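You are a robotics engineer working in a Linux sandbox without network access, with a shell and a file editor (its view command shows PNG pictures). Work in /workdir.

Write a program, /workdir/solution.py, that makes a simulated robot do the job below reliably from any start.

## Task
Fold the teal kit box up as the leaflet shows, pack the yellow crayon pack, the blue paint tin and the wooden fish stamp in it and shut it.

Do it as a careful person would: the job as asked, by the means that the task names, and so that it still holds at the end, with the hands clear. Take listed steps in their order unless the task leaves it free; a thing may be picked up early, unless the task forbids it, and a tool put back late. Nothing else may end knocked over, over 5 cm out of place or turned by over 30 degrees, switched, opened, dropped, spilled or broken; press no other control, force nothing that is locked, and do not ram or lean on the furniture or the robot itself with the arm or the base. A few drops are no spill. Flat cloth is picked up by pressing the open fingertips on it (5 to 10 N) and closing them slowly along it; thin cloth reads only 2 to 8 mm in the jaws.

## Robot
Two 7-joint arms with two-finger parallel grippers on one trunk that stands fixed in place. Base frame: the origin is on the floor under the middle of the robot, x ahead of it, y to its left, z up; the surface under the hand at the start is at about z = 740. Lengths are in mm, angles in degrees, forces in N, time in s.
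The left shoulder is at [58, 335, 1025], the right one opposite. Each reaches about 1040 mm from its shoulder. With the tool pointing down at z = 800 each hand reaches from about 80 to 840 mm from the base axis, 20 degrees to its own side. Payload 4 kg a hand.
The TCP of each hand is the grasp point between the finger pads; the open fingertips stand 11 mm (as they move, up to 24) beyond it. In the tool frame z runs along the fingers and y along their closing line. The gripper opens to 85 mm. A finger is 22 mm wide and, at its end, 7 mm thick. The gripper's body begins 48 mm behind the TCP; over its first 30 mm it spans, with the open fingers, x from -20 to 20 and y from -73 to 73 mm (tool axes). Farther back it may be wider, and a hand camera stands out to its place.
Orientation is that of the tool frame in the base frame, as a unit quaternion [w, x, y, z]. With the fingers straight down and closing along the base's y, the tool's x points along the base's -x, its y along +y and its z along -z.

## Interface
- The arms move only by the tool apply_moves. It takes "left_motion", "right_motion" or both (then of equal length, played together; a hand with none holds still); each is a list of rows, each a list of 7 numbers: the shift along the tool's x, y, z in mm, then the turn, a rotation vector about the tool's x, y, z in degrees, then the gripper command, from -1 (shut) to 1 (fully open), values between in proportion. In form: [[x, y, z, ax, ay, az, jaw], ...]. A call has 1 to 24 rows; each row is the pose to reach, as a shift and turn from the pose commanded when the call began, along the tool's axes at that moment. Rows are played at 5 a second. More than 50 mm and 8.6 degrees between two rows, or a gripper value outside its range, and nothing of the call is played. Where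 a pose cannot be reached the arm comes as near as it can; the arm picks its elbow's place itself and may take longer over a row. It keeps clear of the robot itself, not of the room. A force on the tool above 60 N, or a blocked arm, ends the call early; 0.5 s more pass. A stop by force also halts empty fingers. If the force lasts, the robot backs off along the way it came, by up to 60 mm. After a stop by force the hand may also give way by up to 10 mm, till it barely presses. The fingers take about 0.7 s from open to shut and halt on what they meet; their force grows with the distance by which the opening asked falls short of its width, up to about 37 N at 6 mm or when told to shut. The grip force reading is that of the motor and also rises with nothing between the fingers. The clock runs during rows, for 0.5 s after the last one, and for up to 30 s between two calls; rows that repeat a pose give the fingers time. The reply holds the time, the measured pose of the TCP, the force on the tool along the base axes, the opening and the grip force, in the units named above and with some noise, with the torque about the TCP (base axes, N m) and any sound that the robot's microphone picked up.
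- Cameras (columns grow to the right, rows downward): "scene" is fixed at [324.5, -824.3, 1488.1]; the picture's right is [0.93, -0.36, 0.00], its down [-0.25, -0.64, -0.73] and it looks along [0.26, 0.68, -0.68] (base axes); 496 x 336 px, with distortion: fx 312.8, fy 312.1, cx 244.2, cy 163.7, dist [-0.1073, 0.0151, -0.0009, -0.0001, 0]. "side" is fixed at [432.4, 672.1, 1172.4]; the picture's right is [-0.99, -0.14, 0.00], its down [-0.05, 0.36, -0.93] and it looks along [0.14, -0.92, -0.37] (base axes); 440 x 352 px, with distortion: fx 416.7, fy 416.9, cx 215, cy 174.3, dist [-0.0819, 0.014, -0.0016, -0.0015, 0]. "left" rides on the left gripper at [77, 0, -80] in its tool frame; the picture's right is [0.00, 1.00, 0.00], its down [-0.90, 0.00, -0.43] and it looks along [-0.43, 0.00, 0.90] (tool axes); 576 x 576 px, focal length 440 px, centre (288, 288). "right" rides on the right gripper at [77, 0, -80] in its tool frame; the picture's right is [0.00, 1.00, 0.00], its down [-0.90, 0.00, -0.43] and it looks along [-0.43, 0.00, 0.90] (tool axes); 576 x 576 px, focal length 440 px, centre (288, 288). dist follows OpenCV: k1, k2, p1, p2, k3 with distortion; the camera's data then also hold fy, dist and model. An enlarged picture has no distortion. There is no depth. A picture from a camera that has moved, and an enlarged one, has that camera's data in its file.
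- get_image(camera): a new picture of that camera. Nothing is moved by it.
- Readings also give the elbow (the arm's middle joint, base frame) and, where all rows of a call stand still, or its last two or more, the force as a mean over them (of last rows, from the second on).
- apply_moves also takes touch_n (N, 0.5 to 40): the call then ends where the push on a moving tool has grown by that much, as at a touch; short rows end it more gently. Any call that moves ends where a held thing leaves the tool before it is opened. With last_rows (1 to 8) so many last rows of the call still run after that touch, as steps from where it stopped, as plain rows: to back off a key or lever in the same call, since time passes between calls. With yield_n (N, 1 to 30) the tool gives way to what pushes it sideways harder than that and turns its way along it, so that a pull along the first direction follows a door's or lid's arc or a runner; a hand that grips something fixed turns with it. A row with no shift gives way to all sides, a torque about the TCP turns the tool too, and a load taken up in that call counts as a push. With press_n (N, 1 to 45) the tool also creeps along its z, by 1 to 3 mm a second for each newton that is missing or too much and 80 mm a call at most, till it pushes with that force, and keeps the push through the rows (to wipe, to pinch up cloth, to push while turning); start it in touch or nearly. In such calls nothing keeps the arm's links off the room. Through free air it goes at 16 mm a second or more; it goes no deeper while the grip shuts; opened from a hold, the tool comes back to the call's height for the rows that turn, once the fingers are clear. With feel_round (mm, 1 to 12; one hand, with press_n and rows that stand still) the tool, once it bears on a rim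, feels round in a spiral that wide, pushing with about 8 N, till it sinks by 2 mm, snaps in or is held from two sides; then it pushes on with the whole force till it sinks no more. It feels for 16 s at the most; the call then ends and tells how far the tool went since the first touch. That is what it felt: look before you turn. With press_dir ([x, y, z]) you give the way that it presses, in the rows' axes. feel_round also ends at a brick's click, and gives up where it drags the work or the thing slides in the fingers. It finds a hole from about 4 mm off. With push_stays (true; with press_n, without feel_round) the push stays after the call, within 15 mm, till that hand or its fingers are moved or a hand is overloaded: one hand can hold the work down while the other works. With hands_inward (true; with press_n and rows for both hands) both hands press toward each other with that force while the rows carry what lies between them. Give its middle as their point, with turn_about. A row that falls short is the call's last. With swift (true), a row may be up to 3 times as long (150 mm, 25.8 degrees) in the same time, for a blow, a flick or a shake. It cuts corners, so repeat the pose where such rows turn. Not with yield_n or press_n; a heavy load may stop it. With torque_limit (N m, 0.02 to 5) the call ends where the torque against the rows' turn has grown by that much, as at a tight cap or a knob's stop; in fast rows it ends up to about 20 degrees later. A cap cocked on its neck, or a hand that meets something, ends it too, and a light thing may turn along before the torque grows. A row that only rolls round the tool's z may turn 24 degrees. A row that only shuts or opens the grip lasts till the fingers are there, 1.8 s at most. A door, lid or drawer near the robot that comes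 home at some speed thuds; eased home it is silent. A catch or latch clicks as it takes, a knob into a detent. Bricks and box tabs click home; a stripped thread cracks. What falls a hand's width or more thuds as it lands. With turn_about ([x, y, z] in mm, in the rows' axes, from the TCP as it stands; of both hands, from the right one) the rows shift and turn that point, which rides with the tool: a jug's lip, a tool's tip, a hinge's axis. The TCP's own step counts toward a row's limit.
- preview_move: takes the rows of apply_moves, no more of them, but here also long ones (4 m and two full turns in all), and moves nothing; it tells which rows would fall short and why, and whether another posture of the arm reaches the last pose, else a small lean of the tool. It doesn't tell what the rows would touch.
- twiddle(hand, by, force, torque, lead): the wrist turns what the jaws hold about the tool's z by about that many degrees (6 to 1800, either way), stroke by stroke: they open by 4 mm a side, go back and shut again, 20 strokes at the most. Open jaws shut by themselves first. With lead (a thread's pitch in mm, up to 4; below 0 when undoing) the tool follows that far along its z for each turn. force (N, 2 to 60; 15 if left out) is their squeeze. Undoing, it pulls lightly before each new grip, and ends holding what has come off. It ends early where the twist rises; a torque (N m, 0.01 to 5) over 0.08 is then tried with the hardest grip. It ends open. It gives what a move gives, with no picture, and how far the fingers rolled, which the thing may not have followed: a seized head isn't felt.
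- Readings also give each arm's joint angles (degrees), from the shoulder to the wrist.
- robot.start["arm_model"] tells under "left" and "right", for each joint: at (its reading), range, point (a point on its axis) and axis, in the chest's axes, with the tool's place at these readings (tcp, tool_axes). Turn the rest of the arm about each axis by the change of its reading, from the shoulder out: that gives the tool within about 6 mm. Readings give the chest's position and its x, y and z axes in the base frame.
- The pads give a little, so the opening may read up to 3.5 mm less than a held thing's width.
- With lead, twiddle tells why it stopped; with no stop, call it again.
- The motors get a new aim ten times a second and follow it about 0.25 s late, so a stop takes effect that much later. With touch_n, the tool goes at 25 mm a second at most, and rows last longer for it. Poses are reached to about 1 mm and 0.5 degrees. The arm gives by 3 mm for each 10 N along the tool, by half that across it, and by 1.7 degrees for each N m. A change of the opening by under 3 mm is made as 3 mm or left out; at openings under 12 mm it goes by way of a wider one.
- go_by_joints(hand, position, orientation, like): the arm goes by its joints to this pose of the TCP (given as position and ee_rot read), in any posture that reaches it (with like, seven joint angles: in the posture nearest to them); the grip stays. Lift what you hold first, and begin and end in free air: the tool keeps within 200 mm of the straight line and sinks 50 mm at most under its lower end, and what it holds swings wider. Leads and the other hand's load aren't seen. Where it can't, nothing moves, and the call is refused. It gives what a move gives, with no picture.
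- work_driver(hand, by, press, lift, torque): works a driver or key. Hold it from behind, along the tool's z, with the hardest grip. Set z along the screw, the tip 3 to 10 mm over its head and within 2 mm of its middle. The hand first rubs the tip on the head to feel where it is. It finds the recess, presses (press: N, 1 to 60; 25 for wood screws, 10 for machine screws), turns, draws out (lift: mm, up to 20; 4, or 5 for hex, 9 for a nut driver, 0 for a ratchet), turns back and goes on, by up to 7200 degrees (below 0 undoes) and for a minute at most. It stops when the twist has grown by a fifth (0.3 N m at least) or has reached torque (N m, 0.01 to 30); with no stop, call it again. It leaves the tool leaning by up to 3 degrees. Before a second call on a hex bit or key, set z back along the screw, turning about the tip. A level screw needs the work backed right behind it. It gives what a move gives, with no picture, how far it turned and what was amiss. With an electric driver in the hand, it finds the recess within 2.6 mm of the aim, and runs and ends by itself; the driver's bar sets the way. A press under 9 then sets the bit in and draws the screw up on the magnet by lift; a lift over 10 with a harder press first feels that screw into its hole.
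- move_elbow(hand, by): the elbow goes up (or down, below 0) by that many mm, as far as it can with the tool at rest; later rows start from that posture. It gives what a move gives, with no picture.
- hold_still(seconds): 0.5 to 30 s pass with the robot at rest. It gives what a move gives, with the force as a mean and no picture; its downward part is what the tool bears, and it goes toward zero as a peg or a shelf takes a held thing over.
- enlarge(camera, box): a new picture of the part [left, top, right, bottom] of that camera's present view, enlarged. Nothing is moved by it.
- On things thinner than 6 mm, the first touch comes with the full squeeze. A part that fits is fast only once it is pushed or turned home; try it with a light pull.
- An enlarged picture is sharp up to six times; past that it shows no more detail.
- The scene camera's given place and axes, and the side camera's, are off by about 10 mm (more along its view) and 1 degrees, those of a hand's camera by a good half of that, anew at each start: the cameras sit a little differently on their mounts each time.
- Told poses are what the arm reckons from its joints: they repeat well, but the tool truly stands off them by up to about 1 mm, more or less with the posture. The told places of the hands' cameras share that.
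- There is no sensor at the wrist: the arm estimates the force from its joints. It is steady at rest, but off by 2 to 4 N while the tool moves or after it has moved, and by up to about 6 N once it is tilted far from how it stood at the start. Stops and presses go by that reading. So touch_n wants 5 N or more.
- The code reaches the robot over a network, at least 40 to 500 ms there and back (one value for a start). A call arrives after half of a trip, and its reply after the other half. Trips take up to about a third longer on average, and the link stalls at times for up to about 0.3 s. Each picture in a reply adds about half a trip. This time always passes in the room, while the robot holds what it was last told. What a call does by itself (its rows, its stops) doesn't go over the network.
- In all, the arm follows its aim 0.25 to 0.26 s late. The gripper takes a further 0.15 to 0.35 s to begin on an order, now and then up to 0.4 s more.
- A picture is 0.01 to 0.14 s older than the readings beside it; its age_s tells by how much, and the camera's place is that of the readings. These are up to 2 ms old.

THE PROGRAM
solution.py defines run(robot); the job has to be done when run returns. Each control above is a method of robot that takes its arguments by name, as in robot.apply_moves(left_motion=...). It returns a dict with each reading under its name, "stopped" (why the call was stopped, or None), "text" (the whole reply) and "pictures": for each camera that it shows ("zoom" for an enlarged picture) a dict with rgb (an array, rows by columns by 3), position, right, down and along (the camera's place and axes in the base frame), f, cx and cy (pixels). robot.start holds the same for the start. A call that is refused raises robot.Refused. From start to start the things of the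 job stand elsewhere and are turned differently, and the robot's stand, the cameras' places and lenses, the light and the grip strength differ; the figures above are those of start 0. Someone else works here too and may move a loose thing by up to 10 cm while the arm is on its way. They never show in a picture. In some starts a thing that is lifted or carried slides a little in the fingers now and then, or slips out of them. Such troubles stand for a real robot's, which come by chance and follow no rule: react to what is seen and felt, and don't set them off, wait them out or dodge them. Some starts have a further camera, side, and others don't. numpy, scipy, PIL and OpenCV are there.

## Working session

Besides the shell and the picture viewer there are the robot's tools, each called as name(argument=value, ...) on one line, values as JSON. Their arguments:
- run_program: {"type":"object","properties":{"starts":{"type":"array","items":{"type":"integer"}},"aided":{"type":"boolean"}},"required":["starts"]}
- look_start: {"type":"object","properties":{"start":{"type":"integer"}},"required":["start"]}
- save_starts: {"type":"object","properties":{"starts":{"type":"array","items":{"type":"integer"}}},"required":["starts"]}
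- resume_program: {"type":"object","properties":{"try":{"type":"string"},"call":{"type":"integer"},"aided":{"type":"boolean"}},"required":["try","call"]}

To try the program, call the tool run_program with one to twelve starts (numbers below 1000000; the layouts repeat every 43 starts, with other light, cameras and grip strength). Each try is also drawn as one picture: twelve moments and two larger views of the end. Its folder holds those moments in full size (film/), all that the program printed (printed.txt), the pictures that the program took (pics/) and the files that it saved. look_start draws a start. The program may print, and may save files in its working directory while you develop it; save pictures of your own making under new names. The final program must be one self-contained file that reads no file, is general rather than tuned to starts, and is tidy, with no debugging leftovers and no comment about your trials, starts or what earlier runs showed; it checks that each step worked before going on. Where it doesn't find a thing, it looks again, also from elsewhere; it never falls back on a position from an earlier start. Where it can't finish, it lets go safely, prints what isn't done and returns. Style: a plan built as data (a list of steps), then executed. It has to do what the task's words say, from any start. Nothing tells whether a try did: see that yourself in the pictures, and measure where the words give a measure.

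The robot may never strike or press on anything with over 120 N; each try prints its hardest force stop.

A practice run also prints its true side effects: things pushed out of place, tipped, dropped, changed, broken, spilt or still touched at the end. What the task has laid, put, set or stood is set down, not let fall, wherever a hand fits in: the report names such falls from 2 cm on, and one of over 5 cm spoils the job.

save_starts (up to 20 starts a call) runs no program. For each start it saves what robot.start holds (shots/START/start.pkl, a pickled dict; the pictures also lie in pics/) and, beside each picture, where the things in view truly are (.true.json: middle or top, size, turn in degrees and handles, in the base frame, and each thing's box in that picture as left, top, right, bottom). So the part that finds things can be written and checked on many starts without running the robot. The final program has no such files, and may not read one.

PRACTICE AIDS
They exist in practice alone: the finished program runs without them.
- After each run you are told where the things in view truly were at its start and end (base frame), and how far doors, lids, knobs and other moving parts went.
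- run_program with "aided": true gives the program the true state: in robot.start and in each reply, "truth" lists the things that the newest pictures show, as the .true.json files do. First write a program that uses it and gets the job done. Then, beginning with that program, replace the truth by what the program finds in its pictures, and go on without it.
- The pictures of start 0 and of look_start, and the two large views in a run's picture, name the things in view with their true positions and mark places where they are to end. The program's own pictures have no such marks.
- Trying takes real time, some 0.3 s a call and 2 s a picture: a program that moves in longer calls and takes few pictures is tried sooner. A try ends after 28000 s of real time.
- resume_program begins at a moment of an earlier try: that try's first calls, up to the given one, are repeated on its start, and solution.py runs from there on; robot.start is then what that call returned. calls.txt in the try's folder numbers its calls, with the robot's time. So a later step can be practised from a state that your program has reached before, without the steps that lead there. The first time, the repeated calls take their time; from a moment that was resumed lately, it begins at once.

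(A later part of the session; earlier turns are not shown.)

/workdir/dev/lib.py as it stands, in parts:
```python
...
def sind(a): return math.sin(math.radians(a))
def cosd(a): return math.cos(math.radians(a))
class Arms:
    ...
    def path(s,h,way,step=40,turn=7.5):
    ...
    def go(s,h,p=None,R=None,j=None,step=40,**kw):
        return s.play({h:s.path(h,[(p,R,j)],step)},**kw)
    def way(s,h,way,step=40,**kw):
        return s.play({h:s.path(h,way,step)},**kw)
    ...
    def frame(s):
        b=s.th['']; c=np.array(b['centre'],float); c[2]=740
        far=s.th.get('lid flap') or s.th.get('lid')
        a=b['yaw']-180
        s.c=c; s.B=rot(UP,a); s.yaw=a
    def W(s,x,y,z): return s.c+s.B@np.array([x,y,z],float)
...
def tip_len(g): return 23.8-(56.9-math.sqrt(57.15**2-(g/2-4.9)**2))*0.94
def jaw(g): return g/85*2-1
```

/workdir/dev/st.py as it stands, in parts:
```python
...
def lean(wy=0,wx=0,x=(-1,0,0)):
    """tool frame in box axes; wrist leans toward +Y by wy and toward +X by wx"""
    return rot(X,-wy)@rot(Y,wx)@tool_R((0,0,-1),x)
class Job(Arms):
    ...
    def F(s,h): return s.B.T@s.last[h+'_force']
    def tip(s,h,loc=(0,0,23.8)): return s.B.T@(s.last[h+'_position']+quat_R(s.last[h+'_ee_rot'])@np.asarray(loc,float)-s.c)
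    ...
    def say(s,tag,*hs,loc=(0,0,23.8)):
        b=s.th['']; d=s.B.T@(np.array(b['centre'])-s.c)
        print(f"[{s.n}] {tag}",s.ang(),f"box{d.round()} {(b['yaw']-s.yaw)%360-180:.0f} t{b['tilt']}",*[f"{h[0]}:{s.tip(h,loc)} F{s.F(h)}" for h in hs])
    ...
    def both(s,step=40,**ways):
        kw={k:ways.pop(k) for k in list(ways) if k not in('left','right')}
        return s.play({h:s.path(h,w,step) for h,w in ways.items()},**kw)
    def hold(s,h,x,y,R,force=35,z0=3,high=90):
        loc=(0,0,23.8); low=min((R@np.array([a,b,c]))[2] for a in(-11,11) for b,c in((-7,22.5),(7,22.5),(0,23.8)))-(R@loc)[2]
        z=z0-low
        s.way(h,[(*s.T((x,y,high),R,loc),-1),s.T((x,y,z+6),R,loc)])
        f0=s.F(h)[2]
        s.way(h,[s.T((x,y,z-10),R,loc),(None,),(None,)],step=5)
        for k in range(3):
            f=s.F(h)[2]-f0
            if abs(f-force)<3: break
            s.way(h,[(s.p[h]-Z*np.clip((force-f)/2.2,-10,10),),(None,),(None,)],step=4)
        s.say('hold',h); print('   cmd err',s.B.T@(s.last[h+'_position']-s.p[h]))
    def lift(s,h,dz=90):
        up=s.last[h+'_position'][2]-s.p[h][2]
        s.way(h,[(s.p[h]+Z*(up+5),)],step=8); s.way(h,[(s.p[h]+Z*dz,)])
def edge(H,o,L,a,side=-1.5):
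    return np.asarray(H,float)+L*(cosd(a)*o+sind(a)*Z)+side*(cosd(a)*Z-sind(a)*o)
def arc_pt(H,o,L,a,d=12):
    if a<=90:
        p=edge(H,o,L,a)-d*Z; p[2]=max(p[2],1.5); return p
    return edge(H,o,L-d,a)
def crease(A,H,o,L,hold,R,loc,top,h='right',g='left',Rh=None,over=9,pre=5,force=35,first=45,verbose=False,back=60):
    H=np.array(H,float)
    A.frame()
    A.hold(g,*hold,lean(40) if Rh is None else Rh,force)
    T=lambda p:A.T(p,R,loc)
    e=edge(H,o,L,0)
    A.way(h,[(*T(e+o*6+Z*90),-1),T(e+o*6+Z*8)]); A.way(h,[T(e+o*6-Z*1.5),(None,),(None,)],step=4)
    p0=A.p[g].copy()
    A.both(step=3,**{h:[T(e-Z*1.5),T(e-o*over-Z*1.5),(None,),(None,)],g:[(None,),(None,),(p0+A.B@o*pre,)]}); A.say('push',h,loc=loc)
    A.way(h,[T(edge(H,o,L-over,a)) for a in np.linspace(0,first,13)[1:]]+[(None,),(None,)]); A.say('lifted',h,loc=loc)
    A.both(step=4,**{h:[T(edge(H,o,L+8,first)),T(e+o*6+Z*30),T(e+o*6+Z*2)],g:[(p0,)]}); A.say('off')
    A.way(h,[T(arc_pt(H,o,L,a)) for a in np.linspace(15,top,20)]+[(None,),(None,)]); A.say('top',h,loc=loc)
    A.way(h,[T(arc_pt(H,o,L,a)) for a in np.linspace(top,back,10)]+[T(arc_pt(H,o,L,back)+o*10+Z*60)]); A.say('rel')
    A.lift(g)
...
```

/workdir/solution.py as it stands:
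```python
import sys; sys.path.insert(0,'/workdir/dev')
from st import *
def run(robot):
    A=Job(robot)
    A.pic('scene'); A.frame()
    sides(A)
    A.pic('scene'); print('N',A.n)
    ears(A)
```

run_program(starts=[11], aided=true)

```text
start 11: the program ran to its end; ended at 106 s after 42 calls; force stops 0; side effects: kitbox is still touched; picture: runs/022_start11/film.png
truly, at the start (base frame, mm): teal kit box middle [579.0, -87.0, 741.0], turned -179.0 degrees; yellow crayon pack middle [670.0, 222.0, 757.0], turned -84.0 degrees; teal kit box inside top [579.0, -88.0, 743.0], turned -179.0 degrees; blue paint tin middle [585.0, 213.0, 757.0], turned -84.0 degrees; wooden fish stamp middle [503.0, 204.0, 758.0], turned -84.0 degrees; teal kit box right side middle [461.0, -88.0, 741.0], turned to 0.0 degrees (shut 90.0, open 0.0); teal kit box right back ear middle [463.0, -211.0, 741.0], turned to 0.0 degrees (shut 90.0, open 0.0); goods board middle [585.0, 213.0, 744.0], turned -84.0 degrees; teal kit box back wall middle [581.0, -210.0, 741.0], turned to -0.0 degrees (shut 90.0, open 0.0); teal kit box right front ear middle [460.0, 35.0, 741.0], turned to -0.0 degrees (shut 90.0, open 0.0); teal kit box inner wall middle [577.0, 96.0, 741.0], turned to -0.0 degrees (shut 90.0, open 0.0); teal kit box right lid wing middle [474.0, -333.0, 741.0], turned to 0.0 degrees (shut 90.0, open 0.0); teal kit box wall top middle [577.0, 67.0, 741.0], turned to -0.0 degrees (shut 90.0, open 0.0); teal kit box front wall middle [578.0, 37.0, 741.0], turned to -0.0 degrees (shut 90.0, open 0.0); teal kit box lid middle [582.0, -328.0, 741.0], turned to 0.0 degrees (shut 90.0, open 0.0); teal kit box left side middle [697.0, -85.0, 741.0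], turned to 0.0 degrees (shut 90.0, open 0.0)
truly, at the end (base frame, mm): teal kit box middle [586.0, -90.0, 741.0], turned 177.0 degrees; yellow crayon pack middle [670.0, 222.0, 757.0], turned -84.0 degrees; teal kit box inside top [586.0, -92.0, 743.0], turned 177.0 degrees; blue paint tin middle [585.0, 213.0, 757.0], turned -84.0 degrees; wooden fish stamp middle [503.0, 204.0, 758.0], turned -84.0 degrees; teal kit box left side middle [683.0, -94.0, 768.0], turned to 78.9 degrees (shut 90.0, open 0.0); teal kit box front wall middle [592.0, 33.0, 742.0], turned to 0.6 degrees (shut 90.0, open 0.0); teal kit box wall top middle [593.0, 63.0, 742.0], turned to -0.0 degrees (shut 90.0, open 0.0); teal kit box right back ear middle [463.0, -207.0, 745.0], turned to -0.5 degrees (shut 90.0, open 0.0); teal kit box left front ear middle [699.0, 25.0, 765.0], turned to -22.9 degrees (shut 90.0, open 0.0); teal kit box back wall middle [580.0, -213.0, 742.0], turned to 0.1 degrees (shut 90.0, open 0.0); teal kit box right side middle [468.0, -84.0, 746.0], turned to 9.2 degrees (shut 90.0, open 0.0); teal kit box left back ear middle [650.0, -193.0, 773.0], turned to 77.2 degrees (shut 90.0, open 0.0); teal kit box inner wall middle [595.0, 92.0, 742.0], turned to -0.0 degrees (shut 90.0, open 0.0); teal kit box right front ear middle [474.0, 38.0, 746.0], turned to -0.0 degrees (shut 90.0, open 0.0); teal kit box right lid wing middle [467.0, -329.0, 742.0], turned to 0.1 degrees (shut 90.0, open 0.0)
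truly, parts that move: teal kit box right side turns from 90 (shut) to 0 (open) degrees: 0 at the start, 0 to 32.8 on the way, 9.2 at the end; teal kit box right back ear turns from 90 (shut) to 0 (open) degrees: 0 at the start, -0.5 to 0.1 on the way, -0.5 at the end; teal kit box back wall turns from 90 (shut) to 0 (open) degrees: -0 at the start, -0 to 0.1 on the way, 0.1 at the end; teal kit box right front ear turns from 90 (shut) to 0 (open) degrees: -0 at the start, -0 to -0 on the way, -0 at the end; teal kit box inner wall turns from 90 (shut) to 0 (open) degrees: -0 at the start, -0 to -0 on the way, -0 at the end; teal kit box right lid wing turns from 90 (shut) to 0 (open) degrees: 0 at the start, 0 to 0.1 on the way, 0.1 at the end; teal kit box wall top turns from 90 (shut) to 0 (open) degrees: -0 at the start, -0 to -0 on the way, -0 at the end; teal kit box front wall turns from 90 (shut) to 0 (open) degrees: -0 at the start, -0 to 0.7 on the way, 0.6 at the end
[5] hold  box[ 1. -0.  1.] 0 t0 l:[-14.2   3.9   5.2] F[-7.4  9.  34.1]
   cmd err [ 0.7 -0.9 21. ]
[8] push fS=2 box[ 1. -1.  1.] 0 t0 r:[144.6 -15.9   2.5] F[15.6  1.2 -1.1]
[9] lifted fS=44 box[ 1. -1.  1.] -1 t0 r:[130.6 -16.4  37.3] F[12.7 -0.1  0. ]
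[10] off fS=18 box[ 1. -1.  1.] -1 t0
[11] top fS=149 fFE=-34 fBE=-34 box[ 1. -1.  1.] -1 t0 r:[ 56.3 -14.9  23.9] F[ 3.1 -1.6 22.4]
[12] rel fS=81 fFE=-31 fBE=-31 box[ 1. -1.  1.] -1 t0
[18] hold fS=81 fFE=-30 fBE=-30 box[-0. -1.  1.] 0 t0 l:[26.1  3.8  5.4] F[-9.6  9.9 32.9]
   cmd err [ 0.9 -1.  21.8]
[21] push fS=81 fFE=-30 fBE=-30 box[ 1. -1.  1.] 0 t0 r:[-143.4  -15.3   -0.1] F[-12.6   0.2   6.9]
[22] lifted nS=33 fS=81 fFE=-30 fBE=-30 box[ 3. -2.  1.] 1 t0 r:[-132.5  -17.    29.5] F[-14.2  -0.8   2.4]
[23] off nS=12 fS=81 fFE=-30 fBE=-30 box[ 3. -2.  1.] 1 t0
[24] top nS=14 fS=81 fFE=-30 fBE=-30 box[ 3. -2.  1.] 1 t0 r:[-49.7 -16.    3.7] F[ 0.9 -0.3 -1.5]
[25] rel nS=14 fS=81 fFE=-30 fBE=-30 box[ 3. -2.  1.] 1 t0
N 28
[32] hold nS=14 fS=81 fFE=-30 fBE=-30 box[-0. -1.  1.] 0 t0 l:[15.4 18.7  6.3] F[-8.  10.6 29.3]
   cmd err [ 0.4 -1.1 18. ]
[34] ear 20 nS=14 fS=91 fFE=-30 fBE=24 box[ 1. -1.  1.] 0 t0 r:[  91.3 -136.2    8.4] F[ 1.1  0.5 -1.1]
[35] ear 90 nS=14 fS=92 fFE=-30 fBE=91 box[-4.  2.  1.] -3 t0 r:[  56.5 -109.4   13.3] F[ 6.  -9.1  5.9]
[36] ear 140 nS=14 fS=81 fFE=-29 fBE=146 box[-3.  1.  1.] -3 t0 r:[ 53.9 -72.6   7.3] F[-0.7 -0.3 -2.5]
[37] ear rel nS=14 fS=79 fFE=-23 fBE=77 box[ 4. -2.  1.] -4 t0
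[39] ear 20 nS=9 fS=79 fFE=-23 fBE=77 box[ 4. -2.  1.] -4 t0 r:[ -91.8 -136.8    7.6] F[ 0.2 -0.5 -1.8]
[40] ear 90 nS=9 fS=79 fFE=-23 fBE=77 box[ 4. -2.  1.] -4 t0 r:[ -51.8 -102.7    7.6] F[ 1.7 -0.9 -1.5]
[41] ear 140 nS=9 fS=79 fFE=-23 fBE=77 box[ 4. -2.  1.] -4 t0 r:[-54.3 -72.4   8. ] F[ 1.1 -0.9 -3.1]
[42] ear rel nS=9 fS=79 fFE=-23 fBE=77 box[ 4. -2.  1.] -4 t0
```

```bash
cd /workdir; python3 - <<'E'
s=open('dev/st.py').read()
s=s[:s.index('def crease(')]
s=s.replace('''def arc_pt(H,o,L,a,d=12):
    if a<=90:
        p=edge(H,o,L,a)-d*Z; p[2]=max(p[2],1.5); return p''','''def arc_pt(H,o,L,a,d=12,over=0):
    if a<=90:
        p=edge(H,o,L-over*np.interp(a,(40,80),(1,0)),a)-d*Z; p[2]=max(p[2],1.5); return p''')
s+='''
def table(A,h,T,p,loc):
    A.way(h,[(*T(p+Z*90),),T(p+Z*8)]); A.way(h,[T(p-Z*3),(None,),(None,)],step=4)
    return A.tip(h,loc)[2]
def crease(A,H,o,L,hold,R,loc,top,h='right',g='left',Rh=None,over=9,pre=5,force=35,first=50,back=60):
    H=np.array(H,float)
    A.frame()
    A.hold(g,*hold,lean(40) if Rh is None else Rh,force)
    T=lambda p:A.T(p,R,loc)
    e=edge(H,o,L,0)
    A.j[h]=-1
    z=table(A,h,T,e+o*6,loc); e0=e+Z*(z-0.3)
    p0=A.p[g].copy()
    A.both(step=3,**{h:[T(e0+o*6),T(e0),T(e0-o*over),(None,),(None,)],g:[(None,),(None,),(None,),(p0+A.B@o*pre,)]}); A.say(f'push z{z:.1f}',h,loc=loc)
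    A.way(h,[T(edge(H,o,L-over,a)) for a in np.linspace(0,first,13)[1:]]+[(None,),(None,)]); A.say('lifted',h,loc=loc)
    A.both(step=4,**{h:[T(edge(H,o,L+8,first)),T(e+o*6+Z*30),T(e+o*6+Z*2)],g:[(p0,)]})
    A.way(h,[T(arc_pt(H,o,L,a,over=6)) for a in np.linspace(12,top,20)]+[(None,),(None,)])
    goal=arc_pt(H,o,L,top)
    for k in range(4):
        d=A.tip(h,loc)-goal; d[np.abs(o)<0.5]*=np.array([0,0,1.])[np.abs(o)<0.5]
        if d[2]<1: break
        A.way(h,[(A.p[h]-A.B@d*1.5,),(None,),(None,)],step=3)
    A.say('top',h,loc=loc)
    A.way(h,[T(arc_pt(H,o,L,a)) for a in np.linspace(top,back,10)]+[T(arc_pt(H,o,L,back)+o*10+Z*60)],step=10); A.say('rel')
    A.lift(g)
def sides(A):
    crease(A,(91.5,-15,1.5),X,53.5,(-15,5),lean(),(11,0,23.8),158)
    crease(A,(-91.5,-15,1.5),-X,53.5,(25,5),lean(),(-11,0,23.8),158)
def ear(A,sx,sy,h,R,top=140,r=42,z=8):
    """closed fingers round the ear's hinge"""
    Hh=np.array([91.5*sx,93.2*sy,0])
    def at(e):
        d=np.array([-sx*sind(e),sy*cosd(e),0]); n=np.array([sx*cosd(e),sy*sind(e),0])
        return A.T(Hh+d*r+n*(1.5+11*abs(n[0])+7.5*abs(n[1]))+Z*np.interp(e,(20,100),(z,z+14)),R,(0,0,23.8))
    a=at(-55)
    A.way(h,[(a[0]+Z*85,a[1],-1),a])
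    for e0,e1 in((-55,60),(60,90),(90,top)):
        A.way(h,[at(e) for e in np.linspace(e0,e1,int((e1-e0)/8))[1:]]+[(None,)]); A.say(f'ear {e1}',h)
    A.way(h,[at(e) for e in np.linspace(top,50,8)[1:]]+[(at(50)[0]+Z*75,)]); A.say('ear rel')
def ears(A):
    A.frame(); A.hold('left',15,20,lean(35),30)
    ear(A,1,-1,'right',lean(-10)); A.frame(); ear(A,-1,-1,'right',lean(-10))
    A.lift('left'); A.go('left',A.W(0,150,130))
    A.frame(); A.hold('right',15,-25,lean(-28),30)
    ear(A,1,1,'left',lean(15)); A.frame(); ear(A,-1,1,'left',lean(15))
    A.lift('right')
'''
open('dev/st.py','w').write(s)
E
cat > dev/e2.py <<'E'
import sys; sys.path.insert(0,'/workdir/dev')
from st import *
def run(robot):
    A=Job(robot); A.frame(); print(sorted(A.th))
    sides(A); print('N',A.n)
    ears(A); print('N',A.n)
E
cp dev/e2.py solution.py
```

```text
(no output)
```

run_program(starts=[11], aided=true)

```text
start 11: the program ran to its end; ended at 151 s after 62 calls; force stops 0; side effects: none; picture: runs/023_start11/film.png
truly, at the start (base frame, mm): teal kit box middle [579.0, -87.0, 741.0], turned -179.0 degrees; yellow crayon pack middle [670.0, 222.0, 757.0], turned -84.0 degrees; teal kit box inside top [579.0, -88.0, 743.0], turned -179.0 degrees; blue paint tin middle [585.0, 213.0, 757.0], turned -84.0 degrees; wooden fish stamp middle [503.0, 204.0, 758.0], turned -84.0 degrees; teal kit box right side middle [461.0, -88.0, 741.0], turned to 0.0 degrees (shut 90.0, open 0.0); teal kit box right back ear middle [463.0, -211.0, 741.0], turned to 0.0 degrees (shut 90.0, open 0.0); goods board middle [585.0, 213.0, 744.0], turned -84.0 degrees; teal kit box back wall middle [581.0, -210.0, 741.0], turned to -0.0 degrees (shut 90.0, open 0.0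); teal kit box right front ear middle [460.0, 35.0, 741.0], turned to -0.0 degrees (shut 90.0, open 0.0); teal kit box inner wall middle [577.0, 96.0, 741.0], turned to -0.0 degrees (shut 90.0, open 0.0); teal kit box right lid wing middle [474.0, -333.0, 741.0], turned to 0.0 degrees (shut 90.0, open 0.0); teal kit box wall top middle [577.0, 67.0, 741.0], turned to -0.0 degrees (shut 90.0, open 0.0); teal kit box front wall middle [578.0, 37.0, 741.0], turned to -0.0 degrees (shut 90.0, open 0.0); teal kit box lid middle [582.0, -328.0, 741.0], turned to 0.0 degrees (shut 90.0, open 0.0); teal kit box left side middle [697.0, -85.0, 741.0], turned to 0.0 degrees (shut 90.0, open 0.0)
truly, at the end (base frame, mm): teal kit box middle [585.0, -89.0, 741.0], turned -178.0 degrees; yellow crayon pack middle [670.0, 222.0, 757.0], turned -84.0 degrees; teal kit box inside top [585.0, -91.0, 743.0], turned -178.0 degrees; blue paint tin middle [585.0, 213.0, 757.0], turned -84.0 degrees; wooden fish stamp middle [503.0, 204.0, 758.0], turned -84.0 degrees; teal kit box right front ear middle [514.0, 12.0, 772.0], turned to 69.9 degrees (shut 90.0, open 0.0); teal kit box left back ear middle [657.0, -191.0, 772.0], turned to 68.7 degrees (shut 90.0, open 0.0); teal kit box left side middle [681.0, -86.0, 768.0], turned to 80.2 degrees (shut 90.0, open 0.0); teal kit box front wall middle [582.0, 34.0, 742.0], turned to 0.0 degrees (shut 90.0, open 0.0); teal kit box wall top middle [581.0, 64.0, 742.0], turned to -0.0 degrees (shut 90.0, open 0.0); teal kit box inner wall middle [580.0, 94.0, 742.0], turned to -0.0 degrees (shut 90.0, open 0.0); teal kit box right back ear middle [519.0, -194.0, 772.0], turned to 69.7 degrees (shut 90.0, open 0.0); teal kit box back wall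 middle [589.0, -212.0, 742.0], turned to 0.0 degrees (shut 90.0, open 0.0); teal kit box right side middle [489.0, -92.0, 768.0], turned to 80.1 degrees (shut 90.0, open 0.0); teal kit box left front ear middle [651.0, 16.0, 772.0], turned to 69.6 degrees (shut 90.0, open 0.0); goods board middle [585.0, 213.0, 744.0], turned -84.0 degrees
truly, parts that move: teal kit box right side turns from 90 (shut) to 0 (open) degrees: 0 at the start, 0 to 158.5 on the way, 80.1 at the end; teal kit box right back ear turns from 90 (shut) to 0 (open) degrees: 0 at the start, -67.6 to 135.4 on the way, 69.7 at the end; teal kit box back wall turns from 90 (shut) to 0 (open) degrees: -0 at the start, -0 to 0.1 on the way, 0 at the end; teal kit box right front ear turns from 90 (shut) to 0 (open) degrees: -0 at the start, -67.6 to 134.7 on the way, 69.9 at the end; teal kit box inner wall turns from 90 (shut) to 0 (open) degrees: -0 at the start, -0 to -0 on the way, -0 at the end; teal kit box right lid wing turns from 90 (shut) to 0 (open) degrees: 0 at the start, 0 to 0 on the way, 0 at the end; teal kit box wall top turns from 90 (shut) to 0 (open) degrees: -0 at the start, -0 to -0 on the way, -0 at the end; teal kit box front wall turns from 90 (shut) to 0 (open) degrees: -0 at the start, -0 to -0 on the way, 0 at the end
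.] -1 t0
[19] hold fS=85 fFE=-35 fBE=-35 box[0. 0. 1.] 0 t0 l:[26.   3.9  5.3] F[-10.4  10.9  34.5]
   cmd err [ 0.9 -0.9 24.2]
[22] push z0.1 fS=85 fFE=-35 fBE=-35 box[ 1. -1.  1.] 0 t0 r:[-143.4  -15.5    0.2] F[-13.9  -1.6   5.1]
[23] lifted nS=4 fS=85 fFE=-35 fBE=-35 box[ 3. -1.  1.] 1 t0 r:[-121.2  -16.    34.6] F[-0.4  0.6 -0.9]
[26] top nS=158 nBE=-68 nFE=-68 fS=85 fFE=-35 fBE=-35 box[ 6. -2.  1.] 1 t0 r:[-49.  -14.7  16.5] F[-1.7 -0.8 13.7]
[27] rel nS=84 nBE=-33 nFE=-33 fS=85 fFE=-35 fBE=-35 box[ 6. -2.  1.] 1 t0
N 29
[33] hold nS=84 nBE=-33 nFE=-33 fS=85 fFE=-35 fBE=-35 box[ 1. -0.  1.] 0 t0 l:[15.9 18.6  4.6] F[-7.1  6.8 27.7]
   cmd err [ 0.8 -1.1 18.6]
[35] ear 60 nS=84 nBE=-33 nFE=-33 fS=87 fFE=-35 fBE=61 box[ 1. -0.  1.] 0 t0 r:[  62.4 -126.9   15.5] F[ 2.5 -1.  -1.8]
[36] ear 90 nS=84 nBE=-33 nFE=-33 fS=85 fFE=-35 fBE=93 box[ 1. -0.  1.] 0 t0 r:[  49.7 -103.    20.5] F[ 0.7 -2.2 -0.7]
[37] ear 140 nS=84 nBE=-33 nFE=-33 fS=82 fFE=-35 fBE=134 box[ 1. -1.  1.] 0 t0 r:[ 53.7 -71.2  22.5] F[ 0.2 -1.1 -0.9]
[38] ear rel nS=84 nBE=-33 nFE=-33 fS=82 fFE=-35 fBE=69 box[ 1. -1.  1.] 0 t0
[40] ear 60 nS=88 nBE=61 nFE=-33 fS=82 fFE=-35 fBE=69 box[0. 0. 1.] 0 t0 r:[ -61.3 -126.5   15.8] F[ 1.2 -0.7 -1. ]
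[41] ear 90 nS=86 nBE=93 nFE=-33 fS=82 fFE=-35 fBE=69 box[0. 0. 1.] 0 t0 r:[ -48.7 -103.2   20.4] F[ 0.1 -1.5 -1.4]
[42] ear 140 nS=83 nBE=135 nFE=-33 fS=82 fFE=-35 fBE=69 box[0. 0. 1.] 0 t0 r:[-53.1 -71.4  22.3] F[ 2.5 -1.8 -2.3]
[43] ear rel nS=82 nBE=70 nFE=-33 fS=82 fFE=-35 fBE=69 box[ 1. -0.  1.] 0 t0
[50] hold nS=82 nBE=70 nFE=-33 fS=82 fFE=-35 fBE=69 box[ 1. -0.  1.] 0 t0 r:[ 15.3 -25.1   3.2] F[-9.5 -2.1 28.3]
   cmd err [ 0.3 -0.3 16.2]
[52] ear 60 nS=82 nBE=70 nFE=-33 fS=86 fFE=59 fBE=69 box[ 1. -0.  1.] 1 t0 l:[ 62.3 125.6  15.1] F[0.4 2.2 1.5]
[53] ear 90 nS=82 nBE=70 nFE=-33 fS=84 fFE=93 fBE=69 box[ 1. -0.  1.] 1 t0 l:[ 50.3 101.2  20.7] F[-0.9  0.6 -0.1]
[54] ear 140 nS=82 nBE=70 nFE=-33 fS=81 fFE=135 fBE=69 box[ 1. -0.  1.] 1 t0 l:[53.3 69.3 22.2] F[-0.7  1.4  1. ]
[55] ear rel nS=82 nBE=70 nFE=-33 fS=80 fFE=70 fBE=69 box[ 1. -0.  1.] 1 t0
[57] ear 60 nS=86 nBE=70 nFE=62 fS=80 fFE=70 fBE=69 box[0. 0. 1.] 0 t0 l:[-61.9 124.7  14.4] F[0.  1.3 0.6]
[58] ear 90 nS=85 nBE=70 nFE=94 fS=80 fFE=70 fBE=69 box[0. 0. 1.] 0 t0 l:[-49.1 100.9  20.1] F[-0.3  1.2 -1.2]
[59] ear 140 nS=82 nBE=70 nFE=135 fS=80 fFE=70 fBE=69 box[0. 0. 1.] 0 t0 l:[-52.6  69.8  22.1] F[1.2 3.  0.1]
[60] ear rel nS=80 nBE=70 nFE=70 fS=80 fFE=70 fBE=69 box[0. 0. 1.] 0 t0
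N 62
```

```bash
cd /workdir; cat >> dev/st.py <<'E'
def front_lift(A):
    A.frame(); A.hold('right',0,-45,lean(-28),30)
    h='left'; R=lean(10); loc=(0,15,23.2); H=np.array([0,96.5,1.5]); L=111.8; o=Y
    T=lambda p:A.T(p,R,loc)
    e=edge(H,o,L,0); A.j[h]=jaw(30)
    z=table(A,h,T,e+o*8,loc); e0=e+Z*(z-0.3)
    A.way(h,[T(e0+o*6),T(e0),T(e0-o*4),(None,),(None,)],step=3); A.say('push',h,loc=loc)
    for a0,a1 in((0,15),(15,30),(30,45),(45,60),(60,80)):
        A.way(h,[T(edge(H,o,L-np.interp(a,(0,30),(4,7)),a)) for a in np.linspace(a0,a1,6)[1:]]+[(None,),(None,)]); A.say(a1,h,loc=loc)
    A.way(h,[T(edge(H,o,L+20,80))],step=5); A.say('off')
    A.way(h,[(A.p[h]+A.B@Y*90,)])
E
cat > dev/e2.py <<'E'
import sys; sys.path.insert(0,'/workdir/dev')
from st import *
def run(robot):
    A=Job(robot); A.frame(); print(sorted(A.th))
    front_lift(A)
E
cp dev/e2.py solution.py
```

```text
(no output)
```

resume_program(try="023_start11", call=62, aided=true)

```text
start 11: the program ran to its end; ended at 178 s after 14 calls; force stops 0; side effects: kitbox is still touched; picture: runs/024_start11/film.png
truly, at the start (base frame, mm): teal kit box middle [579.0, -87.0, 741.0], turned -179.0 degrees; yellow crayon pack middle [670.0, 222.0, 757.0], turned -84.0 degrees; teal kit box inside top [579.0, -88.0, 743.0], turned -179.0 degrees; blue paint tin middle [585.0, 213.0, 757.0], turned -84.0 degrees; wooden fish stamp middle [503.0, 204.0, 758.0], turned -84.0 degrees; teal kit box right side middle [461.0, -88.0, 741.0], turned to 0.0 degrees (shut 90.0, open 0.0); teal kit box right back ear middle [463.0, -211.0, 741.0], turned to 0.0 degrees (shut 90.0, open 0.0); goods board middle [585.0, 213.0, 744.0], turned -84.0 degrees; teal kit box back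 wall middle [581.0, -210.0, 741.0], turned to -0.0 degrees (shut 90.0, open 0.0); teal kit box right front ear middle [460.0, 35.0, 741.0], turned to -0.0 degrees (shut 90.0, open 0.0); teal kit box inner wall middle [577.0, 96.0, 741.0], turned to -0.0 degrees (shut 90.0, open 0.0); teal kit box right lid wing middle [474.0, -333.0, 741.0], turned to 0.0 degrees (shut 90.0, open 0.0); teal kit box wall top middle [577.0, 67.0, 741.0], turned to -0.0 degrees (shut 90.0, open 0.0); teal kit box front wall middle [578.0, 37.0, 741.0], turned to -0.0 degrees (shut 90.0, open 0.0); teal kit box lid middle [582.0, -328.0, 741.0], turned to 0.0 degrees (shut 90.0, open 0.0); teal kit box left side middle [697.0, -85.0, 741.0], turned to 0.0 degrees (shut 90.0, open 0.0)
truly, at the end (base frame, mm): teal kit box middle [586.0, -89.0, 741.0], turned -178.0 degrees; yellow crayon pack middle [670.0, 222.0, 757.0], turned -84.0 degrees; teal kit box inside top [586.0, -90.0, 743.0], turned -178.0 degrees; blue paint tin middle [585.0, 213.0, 757.0], turned -84.0 degrees; wooden fish stamp middle [503.0, 204.0, 758.0], turned -84.0 degrees; teal kit box back wall middle [590.0, -212.0, 741.0], turned to 0.2 degrees (shut 90.0, open 0.0); teal kit box left back ear middle [661.0, -190.0, 774.0], turned to 68.7 degrees (shut 90.0, open 0.0); teal kit box right back ear middle [517.0, -194.0, 774.0], turned to 69.7 degrees (shut 90.0, open 0.0); teal kit box left side middle [685.0, -86.0, 767.0], turned to 74.7 degrees (shut 90.0, open 0.0); teal kit box right side middle [488.0, -92.0, 767.0], turned to 74.4 degrees (shut 90.0, open 0.0); teal kit box inner wall middle [581.0, 83.0, 784.0], turned to 0.2 degrees (shut 90.0, open 0.0); teal kit box wall top middle [582.0, 57.0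, 769.0], turned to -0.1 degrees (shut 90.0, open 0.0); teal kit box front wall middle [583.0, 31.0, 755.0], turned to 29.6 degrees (shut 90.0, open 0.0); teal kit box right front ear middle [511.0, 13.0, 774.0], turned to 69.9 degrees (shut 90.0, open 0.0); teal kit box left front ear middle [655.0, 17.0, 774.0], turned to 69.6 degrees (shut 90.0, open 0.0); goods board middle [585.0, 213.0, 744.0], turned -84.0 degrees
truly, parts that move: teal kit box right side turns from 90 (shut) to 0 (open) degrees: 0 at the start, 0 to 158.5 on the way, 74.4 at the end; teal kit box right back ear turns from 90 (shut) to 0 (open) degrees: 0 at the start, -67.6 to 135.4 on the way, 69.7 at the end; teal kit box back wall turns from 90 (shut) to 0 (open) degrees: -0 at the start, -0 to 0.2 on the way, 0.2 at the end; teal kit box right front ear turns from 90 (shut) to 0 (open) degrees: -0 at the start, -67.6 to 134.7 on the way, 69.9 at the end; teal kit box inner wall turns from 90 (shut) to 0 (open) degrees: -0 at the start, -0 to 12.9 on the way, 0.2 at the end; teal kit box right lid wing turns from 90 (shut) to 0 (open) degrees: 0 at the start, 0 to 0 on the way, 0 at the end; teal kit box wall top turns from 90 (shut) to 0 (open) degrees: -0 at the start, -0.1 to 14 on the way, -0.1 at the end; teal kit box front wall turns from 90 (shut) to 0 (open) degrees: -0 at the start, -0 to 64.7 on the way, 29.6 at the end
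restored /workdir/runs/023_start11/state.pkl
['', 'back wall', 'blue paint tin', 'front wall', 'goods board', 'inner wall', 'inside', 'leaflet', 'left back ear', 'left front ear', 'left lid wing', 'left side', 'lid', 'right back ear', 'right front ear', 'right lid wing', 'right side', 'wall top', 'wooden fish stamp', 'yellow crayon pack']
[4] hold nS=80 nBE=70 nFE=70 fS=80 fFE=70 fBE=69 box[ 1. -0.  1.] 0 t0 r:[  0.8 -45.2   3.3] F[-6.7 -2.3 29.5]
   cmd err [ 0.7 -0.4 17.1]
[7] push nS=80 nBE=70 nFE=70 fS=80 fFE=70 fBE=69 box[ 1. -0.  1.] 0 t0 l:[  0.5 205.9   1.5] F[1.3 5.3 2.3]
[8] 15 nS=80 nBE=70 nFE=70 h2=5 h1=6 h0=8 fS=80 fFE=70 fBE=69 box[ 1. -0.  1.] 0 t0 l:[  0.3 202.3  26.3] F[-0.1  4.6 -1.5]
[9] 30 nS=80 nBE=70 nFE=70 h2=11 h1=12 h0=16 fS=80 fFE=70 fBE=69 box[ 1. -0.  1.] 0 t0 l:[  0.2 190.6  51.7] F[0.1 4.7 0.5]
[10] 45 nS=80 nBE=70 nFE=70 h2=12 h1=13 h0=30 fS=80 fFE=70 fBE=69 box[ 1. -0.  1.] 0 t0 l:[  0.5 173.9  74.7] F[-1.   5.6  2.3]
[11] 60 nS=76 nBE=70 nFE=73 h2=13 h1=14 h0=44 fS=76 fFE=73 fBE=69 box[ 1. -0.  1.] 0 t0 l:[  0.3 152.   92.5] F[-0.5  5.9  3.3]
[12] 80 nS=74 nBE=70 nFE=81 h2=13 h1=14 h0=65 fS=75 fFE=81 fBE=69 box[ 1. -0.  1.] 0 t0 l:[  0.2 116.1 107.5] F[-1.   4.3  5.9]
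[13] off nS=74 nBE=70 nFE=70 h0=30 fS=75 fFE=70 fBE=69 box[ 1. -0.  1.] 0 t0
```

```bash
cd /workdir; cat >> dev/st.py <<'E'
def front_roll(A,g=42):
    h='left'; H=np.array([0,96.5,1.5]); L=111.8; o=Y
    out=(0,-g/2-7,tip_len(g)-1.3); inn=(0,-g/2,tip_len(g))
    A.j[h]=jaw(g); R=lean(8)
    A.way(h,[A.T((0,205,110),R,out),A.T((0,205,47),R,out)])
    A.way(h,[A.T(edge(H,o,L-4,a)-Z*11,R,out) for a in np.linspace(30,60,6)]+[(None,)]); A.say(60,h,loc=out)
    A.way(h,[A.T(edge(H,o,L-4,a)-Z*11,R,out) for a in np.linspace(60,90,6)]+[(None,)]); A.say(90,h,loc=out)
    H1=np.array([0,96.5,54.5])
    for a0,a1 in((0,25),(25,50),(50,70),(70,90)):
        A.way(h,[A.T(edge(H1,o,44,90+a),lean(8+a/7.5),out) for a in np.linspace(a0,a1,5)[1:]]+[(None,),(None,)]); A.say(f'psi {a1}',h,loc=out)
    for z,l in((45,14),(35,8),(22,0)):
        A.way(h,[A.T((0,58,z),lean(l),inn),(None,),(None,)],step=4); A.say(f'down {z}',h,loc=inn)
    for gg in(30,18,0):
        k=max(gg,10)
        A.way(h,[(*A.T((0,99-k/2,22),lean(0),(0,0,23)),jaw(gg)),(None,),(None,),(None,),(None,)],step=3); A.say(f'gap {gg} {A.last["left_finger_gap"]}',h)
    A.way(h,[(None,None,jaw(30)),(None,),(None,)]); A.say('open')
    A.go(h,A.p[h]+Z*90); A.say('away')
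E
cat > dev/e2.py <<'E'
import sys; sys.path.insert(0,'/workdir/dev')
from st import *
def run(robot):
    A=Job(robot); A.frame()
    front_roll(A)
E
cp dev/e2.py solution.py
```

```text
(no output)
```

resume_program(try="024_start11", call=76, aided=true)

```text
start 11: the program ran to its end; ended at 213 s after 15 calls; force stops 0; side effects: kitbox is still touched; picture: runs/025_start11/film.png
truly, at the start (base frame, mm): teal kit box middle [579.0, -87.0, 741.0], turned -179.0 degrees; yellow crayon pack middle [670.0, 222.0, 757.0], turned -84.0 degrees; teal kit box inside top [579.0, -88.0, 743.0], turned -179.0 degrees; blue paint tin middle [585.0, 213.0, 757.0], turned -84.0 degrees; wooden fish stamp middle [503.0, 204.0, 758.0], turned -84.0 degrees; teal kit box right side middle [461.0, -88.0, 741.0], turned to 0.0 degrees (shut 90.0, open 0.0); teal kit box right back ear middle [463.0, -211.0, 741.0], turned to 0.0 degrees (shut 90.0, open 0.0); goods board middle [585.0, 213.0, 744.0], turned -84.0 degrees; teal kit box back wall middle [581.0, -210.0, 741.0], turned to -0.0 degrees (shut 90.0, open 0.0); teal kit box right front ear middle [460.0, 35.0, 741.0], turned to -0.0 degrees (shut 90.0, open 0.0); teal kit box inner wall middle [577.0, 96.0, 741.0], turned to -0.0 degrees (shut 90.0, open 0.0); teal kit box right lid wing middle [474.0, -333.0, 741.0], turned to 0.0 degrees (shut 90.0, open 0.0); teal kit box wall top middle [577.0, 67.0, 741.0], turned to -0.0 degrees (shut 90.0, open 0.0); teal kit box front wall middle [578.0, 37.0, 741.0], turned to -0.0 degrees (shut 90.0, open 0.0); teal kit box lid middle [582.0, -328.0, 741.0], turned to 0.0 degrees (shut 90.0, open 0.0); teal kit box left side middle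 [697.0, -85.0, 741.0], turned to 0.0 degrees (shut 90.0, open 0.0)
truly, at the end (base frame, mm): teal kit box middle [587.0, -89.0, 741.0], turned -178.0 degrees; yellow crayon pack middle [670.0, 222.0, 757.0], turned -84.0 degrees; teal kit box inside top [587.0, -91.0, 743.0], turned -178.0 degrees; blue paint tin middle [585.0, 213.0, 757.0], turned -84.0 degrees; wooden fish stamp middle [503.0, 204.0, 758.0], turned -84.0 degrees; teal kit box inner wall middle [584.0, 36.0, 816.0], turned to 19.3 degrees (shut 90.0, open 0.0); teal kit box back wall middle [591.0, -212.0, 741.0], turned to 0.0 degrees (shut 90.0, open 0.0); teal kit box left back ear middle [659.0, -191.0, 772.0], turned to 68.6 degrees (shut 90.0, open 0.0); teal kit box right back ear middle [521.0, -194.0, 772.0], turned to 69.6 degrees (shut 90.0, open 0.0); teal kit box wall top middle [583.0, 40.0, 787.0], turned to 27.3 degrees (shut 90.0, open 0.0); teal kit box left side middle [683.0, -86.0, 768.0], turned to 80.0 degrees (shut 90.0, open 0.0); teal kit box front wall middle [584.0, 24.0, 763.0], turned to 53.2 degrees (shut 90.0, open 0.0); teal kit box right side middle [491.0, -92.0, 768.0], turned to 80.0 degrees (shut 90.0, open 0.0); teal kit box right front ear middle [517.0, 7.0, 773.0], turned to 80.1 degrees (shut 90.0, open 0.0); teal kit box left front ear middle [652.0, 11.0, 773.0], turned to 80.1 degrees (shut 90.0, open 0.0); teal kit box lid middle [594.0, -330.0, 741.0], turned to -0.0 degrees (shut 90.0, open 0.0)
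truly, parts that move: teal kit box right side turns from 90 (shut) to 0 (open) degrees: 0 at the start, 0 to 80.1 on the way, 80 at the end; teal kit box right back ear turns from 90 (shut) to 0 (open) degrees: 0 at the start, 0 to 69.7 on the way, 69.6 at the end; teal kit box back wall turns from 90 (shut) to 0 (open) degrees: -0 at the start, -0 to 0.2 on the way, 0 at the end; teal kit box right front ear turns from 90 (shut) to 0 (open) degrees: -0 at the start, -0 to 120.7 on the way, 80.1 at the end; teal kit box inner wall turns from 90 (shut) to 0 (open) degrees: -0 at the start, -0 to 38.2 on the way, 19.3 at the end; teal kit box right lid wing turns from 90 (shut) to 0 (open) degrees: 0 at the start, 0 to 0 on the way, 0 at the end; teal kit box wall top turns from 90 (shut) to 0 (open) degrees: -0 at the start, -0.1 to 50.1 on the way, 27.3 at the end; teal kit box front wall turns from 90 (shut) to 0 (open) degrees: -0 at the start, -0 to 96 on the way, 53.2 at the end
restored /workdir/runs/024_start11/state.pkl
[2] 60 nS=73 nBE=70 nFE=75 h2=4 h1=5 h0=52 fS=74 fFE=75 fBE=69 box[0. 0. 1.] 0 t0 l:[ -0.2 152.3  83.9] F[-1.8  4.3  1.2]
[3] 90 nS=73 nBE=70 nFE=89 h2=6 h1=7 h0=88 fS=73 fFE=89 fBE=69 box[0. 0. 1.] 0 t0 l:[-0.4 97.  97.8] F[ 0.6  1.8 -1. ]
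[4] psi 25 nS=73 nBE=70 nFE=103 h2=9 h1=10 h0=94 fS=73 fFE=103 fBE=69 box[0. 0. 1.] 0 t0 l:[-0.2 78.5 95.5] F[-0.3  3.3  0.4]
[5] psi 50 nS=73 nBE=70 nFE=109 h2=13 h1=25 h0=96 fS=73 fFE=110 fBE=69 box[0. 0. 1.] 0 t0 l:[ 0.8 61.9 86.7] F[0.6 1.6 4.9]
[6] psi 70 nS=74 nBE=70 nFE=114 h2=14 h1=44 h0=96 fS=74 fFE=114 fBE=69 box[0. 0. 1.] 0 t0 l:[ 0.8 54.4 75.9] F[-0.9  3.1  6.9]
[7] psi 90 nS=76 nBE=70 nFE=120 h2=22 h1=48 h0=96 fS=76 fFE=120 fBE=69 box[1. 1. 1.] 0 t0 l:[ 0.8 46.8 68.9] F[-1.7  1.7 16.5]
[8] down 45 nS=77 nBE=70 nFE=121 h2=34 h1=42 h0=96 fS=77 fFE=120 fBE=69 box[1. 1. 1.] 0 t0 l:[ 1.  51.1 62.1] F[-4.4  2.  22. ]
[9] down 35 nS=78 nBE=70 nFE=108 h2=28 h1=45 h0=92 fS=78 fFE=108 fBE=69 box[1. 1. 1.] 0 t0 l:[ 2.3 55.8 40.8] F[ 0.4  0.4 10. ]
  TEXT ['stopped in row 5 (left hand): the held thing left the tool; the commanded pose is now the measured one']
[10] down 22 nS=79 nBE=70 nFE=107 h2=31 h1=43 h0=93 fS=79 fFE=107 fBE=69 box[ 1. -0.  1.] 0 t0 l:[ 3.5 55.3 31.8] F[-1.2  3.   3.4]
[11] gap 30 62.4 nS=79 nBE=70 nFE=105 h2=36 h1=43 h0=91 fS=79 fFE=105 fBE=69 box[ 1. -0.  1.] 0 t0 l:[ 2.8 82.  24.4] F[ 3.9 -1.3  5.8]
[12] gap 18 64.8 nS=79 nBE=70 nFE=99 h2=36 h1=48 h0=86 fS=79 fFE=99 fBE=69 box[ 1. -0.  1.] 0 t0 l:[ 3.  88.2 23.9] F[ 4.  -3.2  4. ]
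[13] gap 0 65.2 nS=80 nBE=70 nFE=94 h2=38 h1=49 h0=83 fS=80 fFE=94 fBE=69 box[ 1. -0.  1.] 0 t0 l:[ 2.9 91.8 24. ] F[ 4.5 -2.7  6. ]
[14] open nS=80 nBE=70 nFE=90 h2=37 h1=50 h0=81 fS=80 fFE=90 fBE=69 box[ 1. -0.  1.] 0 t0
[15] away nS=80 nBE=70 nFE=80 h2=19 h1=27 h0=53 fS=80 fFE=80 fBE=69 box[ 1. -0.  1.] 0 t0
```

```bash
cd /workdir; python3 - <<'E'
s=open('dev/st.py').read()
a=s.index("        f0=s.F(h)[2]\n"); b=s.index("    def lift(")
s=s[:a]+'''        s.f0={**getattr(s,'f0',{}),h:s.F(h)}
        s.way(h,[s.T((x,y,z-force*0.4),R,loc),(None,),(None,)],step=5)
        s.bear(h,Z*force)
        s.say('hold',h)
    def bear(s,h,want,tol=2.5,n=4):
        for k in range(n):
            d=s.F(h)-s.f0[h]-want
            if np.abs(d).max()<tol: break
            s.way(h,[(s.p[h]+s.B@np.clip(d*0.45,-8,8),),(None,),(None,)],step=4)
'''+s[b:]
s=s.replace("s.way(h,[(*s.T((x,y,high),R,loc),-1),s.T((x,y,z+6),R,loc)])","s.way(h,[(*s.T((x,y,high),R,loc),-1),s.T((x,y,z+6),R,loc),(None,),(None,)])")
s=s.replace("s.way(h,[(s.p[h]+Z*(up+5),)],step=8); s.way(h,[(s.p[h]+Z*dz,)])","p=np.array(s.last[h+'_position']); s.way(h,[(p+Z*3,)],step=6); s.way(h,[(p+Z*dz,)])")
s=s.replace("(11,0,23.8),158)","(11,0,23.8),176)").replace("(-11,0,23.8),158)","(-11,0,23.8),176)")
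s=s.replace("A.say(f'push z{z:.1f}',h,loc=loc)","A.say(f'push z{z:.1f}',h,g,loc=loc)")
s=s.replace("a=at(-55)","a=at(-70)").replace("(-55,60),(60,90),(90,top)","(-70,90),(90,top)")
s=s.replace("    A.say('top',h,loc=loc)\n","    A.say('top',h,loc=loc)\n").replace("        if d[2]<1: break\n","        A.say('..',h,loc=loc)\n        if d[2]<1 or A.F(h)[2]>35: break\n")
open('dev/st.py','w').write(s)
E
cat > dev/e2.py <<'E'
import sys; sys.path.insert(0,'/workdir/dev')
from st import *
def run(robot):
    A=Job(robot); A.frame()
    sides(A); print('N',A.n)
    ears(A); print('N',A.n)
    front_lift(A); print('N',A.n)
    front_roll(A)
E
cp dev/e2.py solution.py
```

```text
(no output)
```

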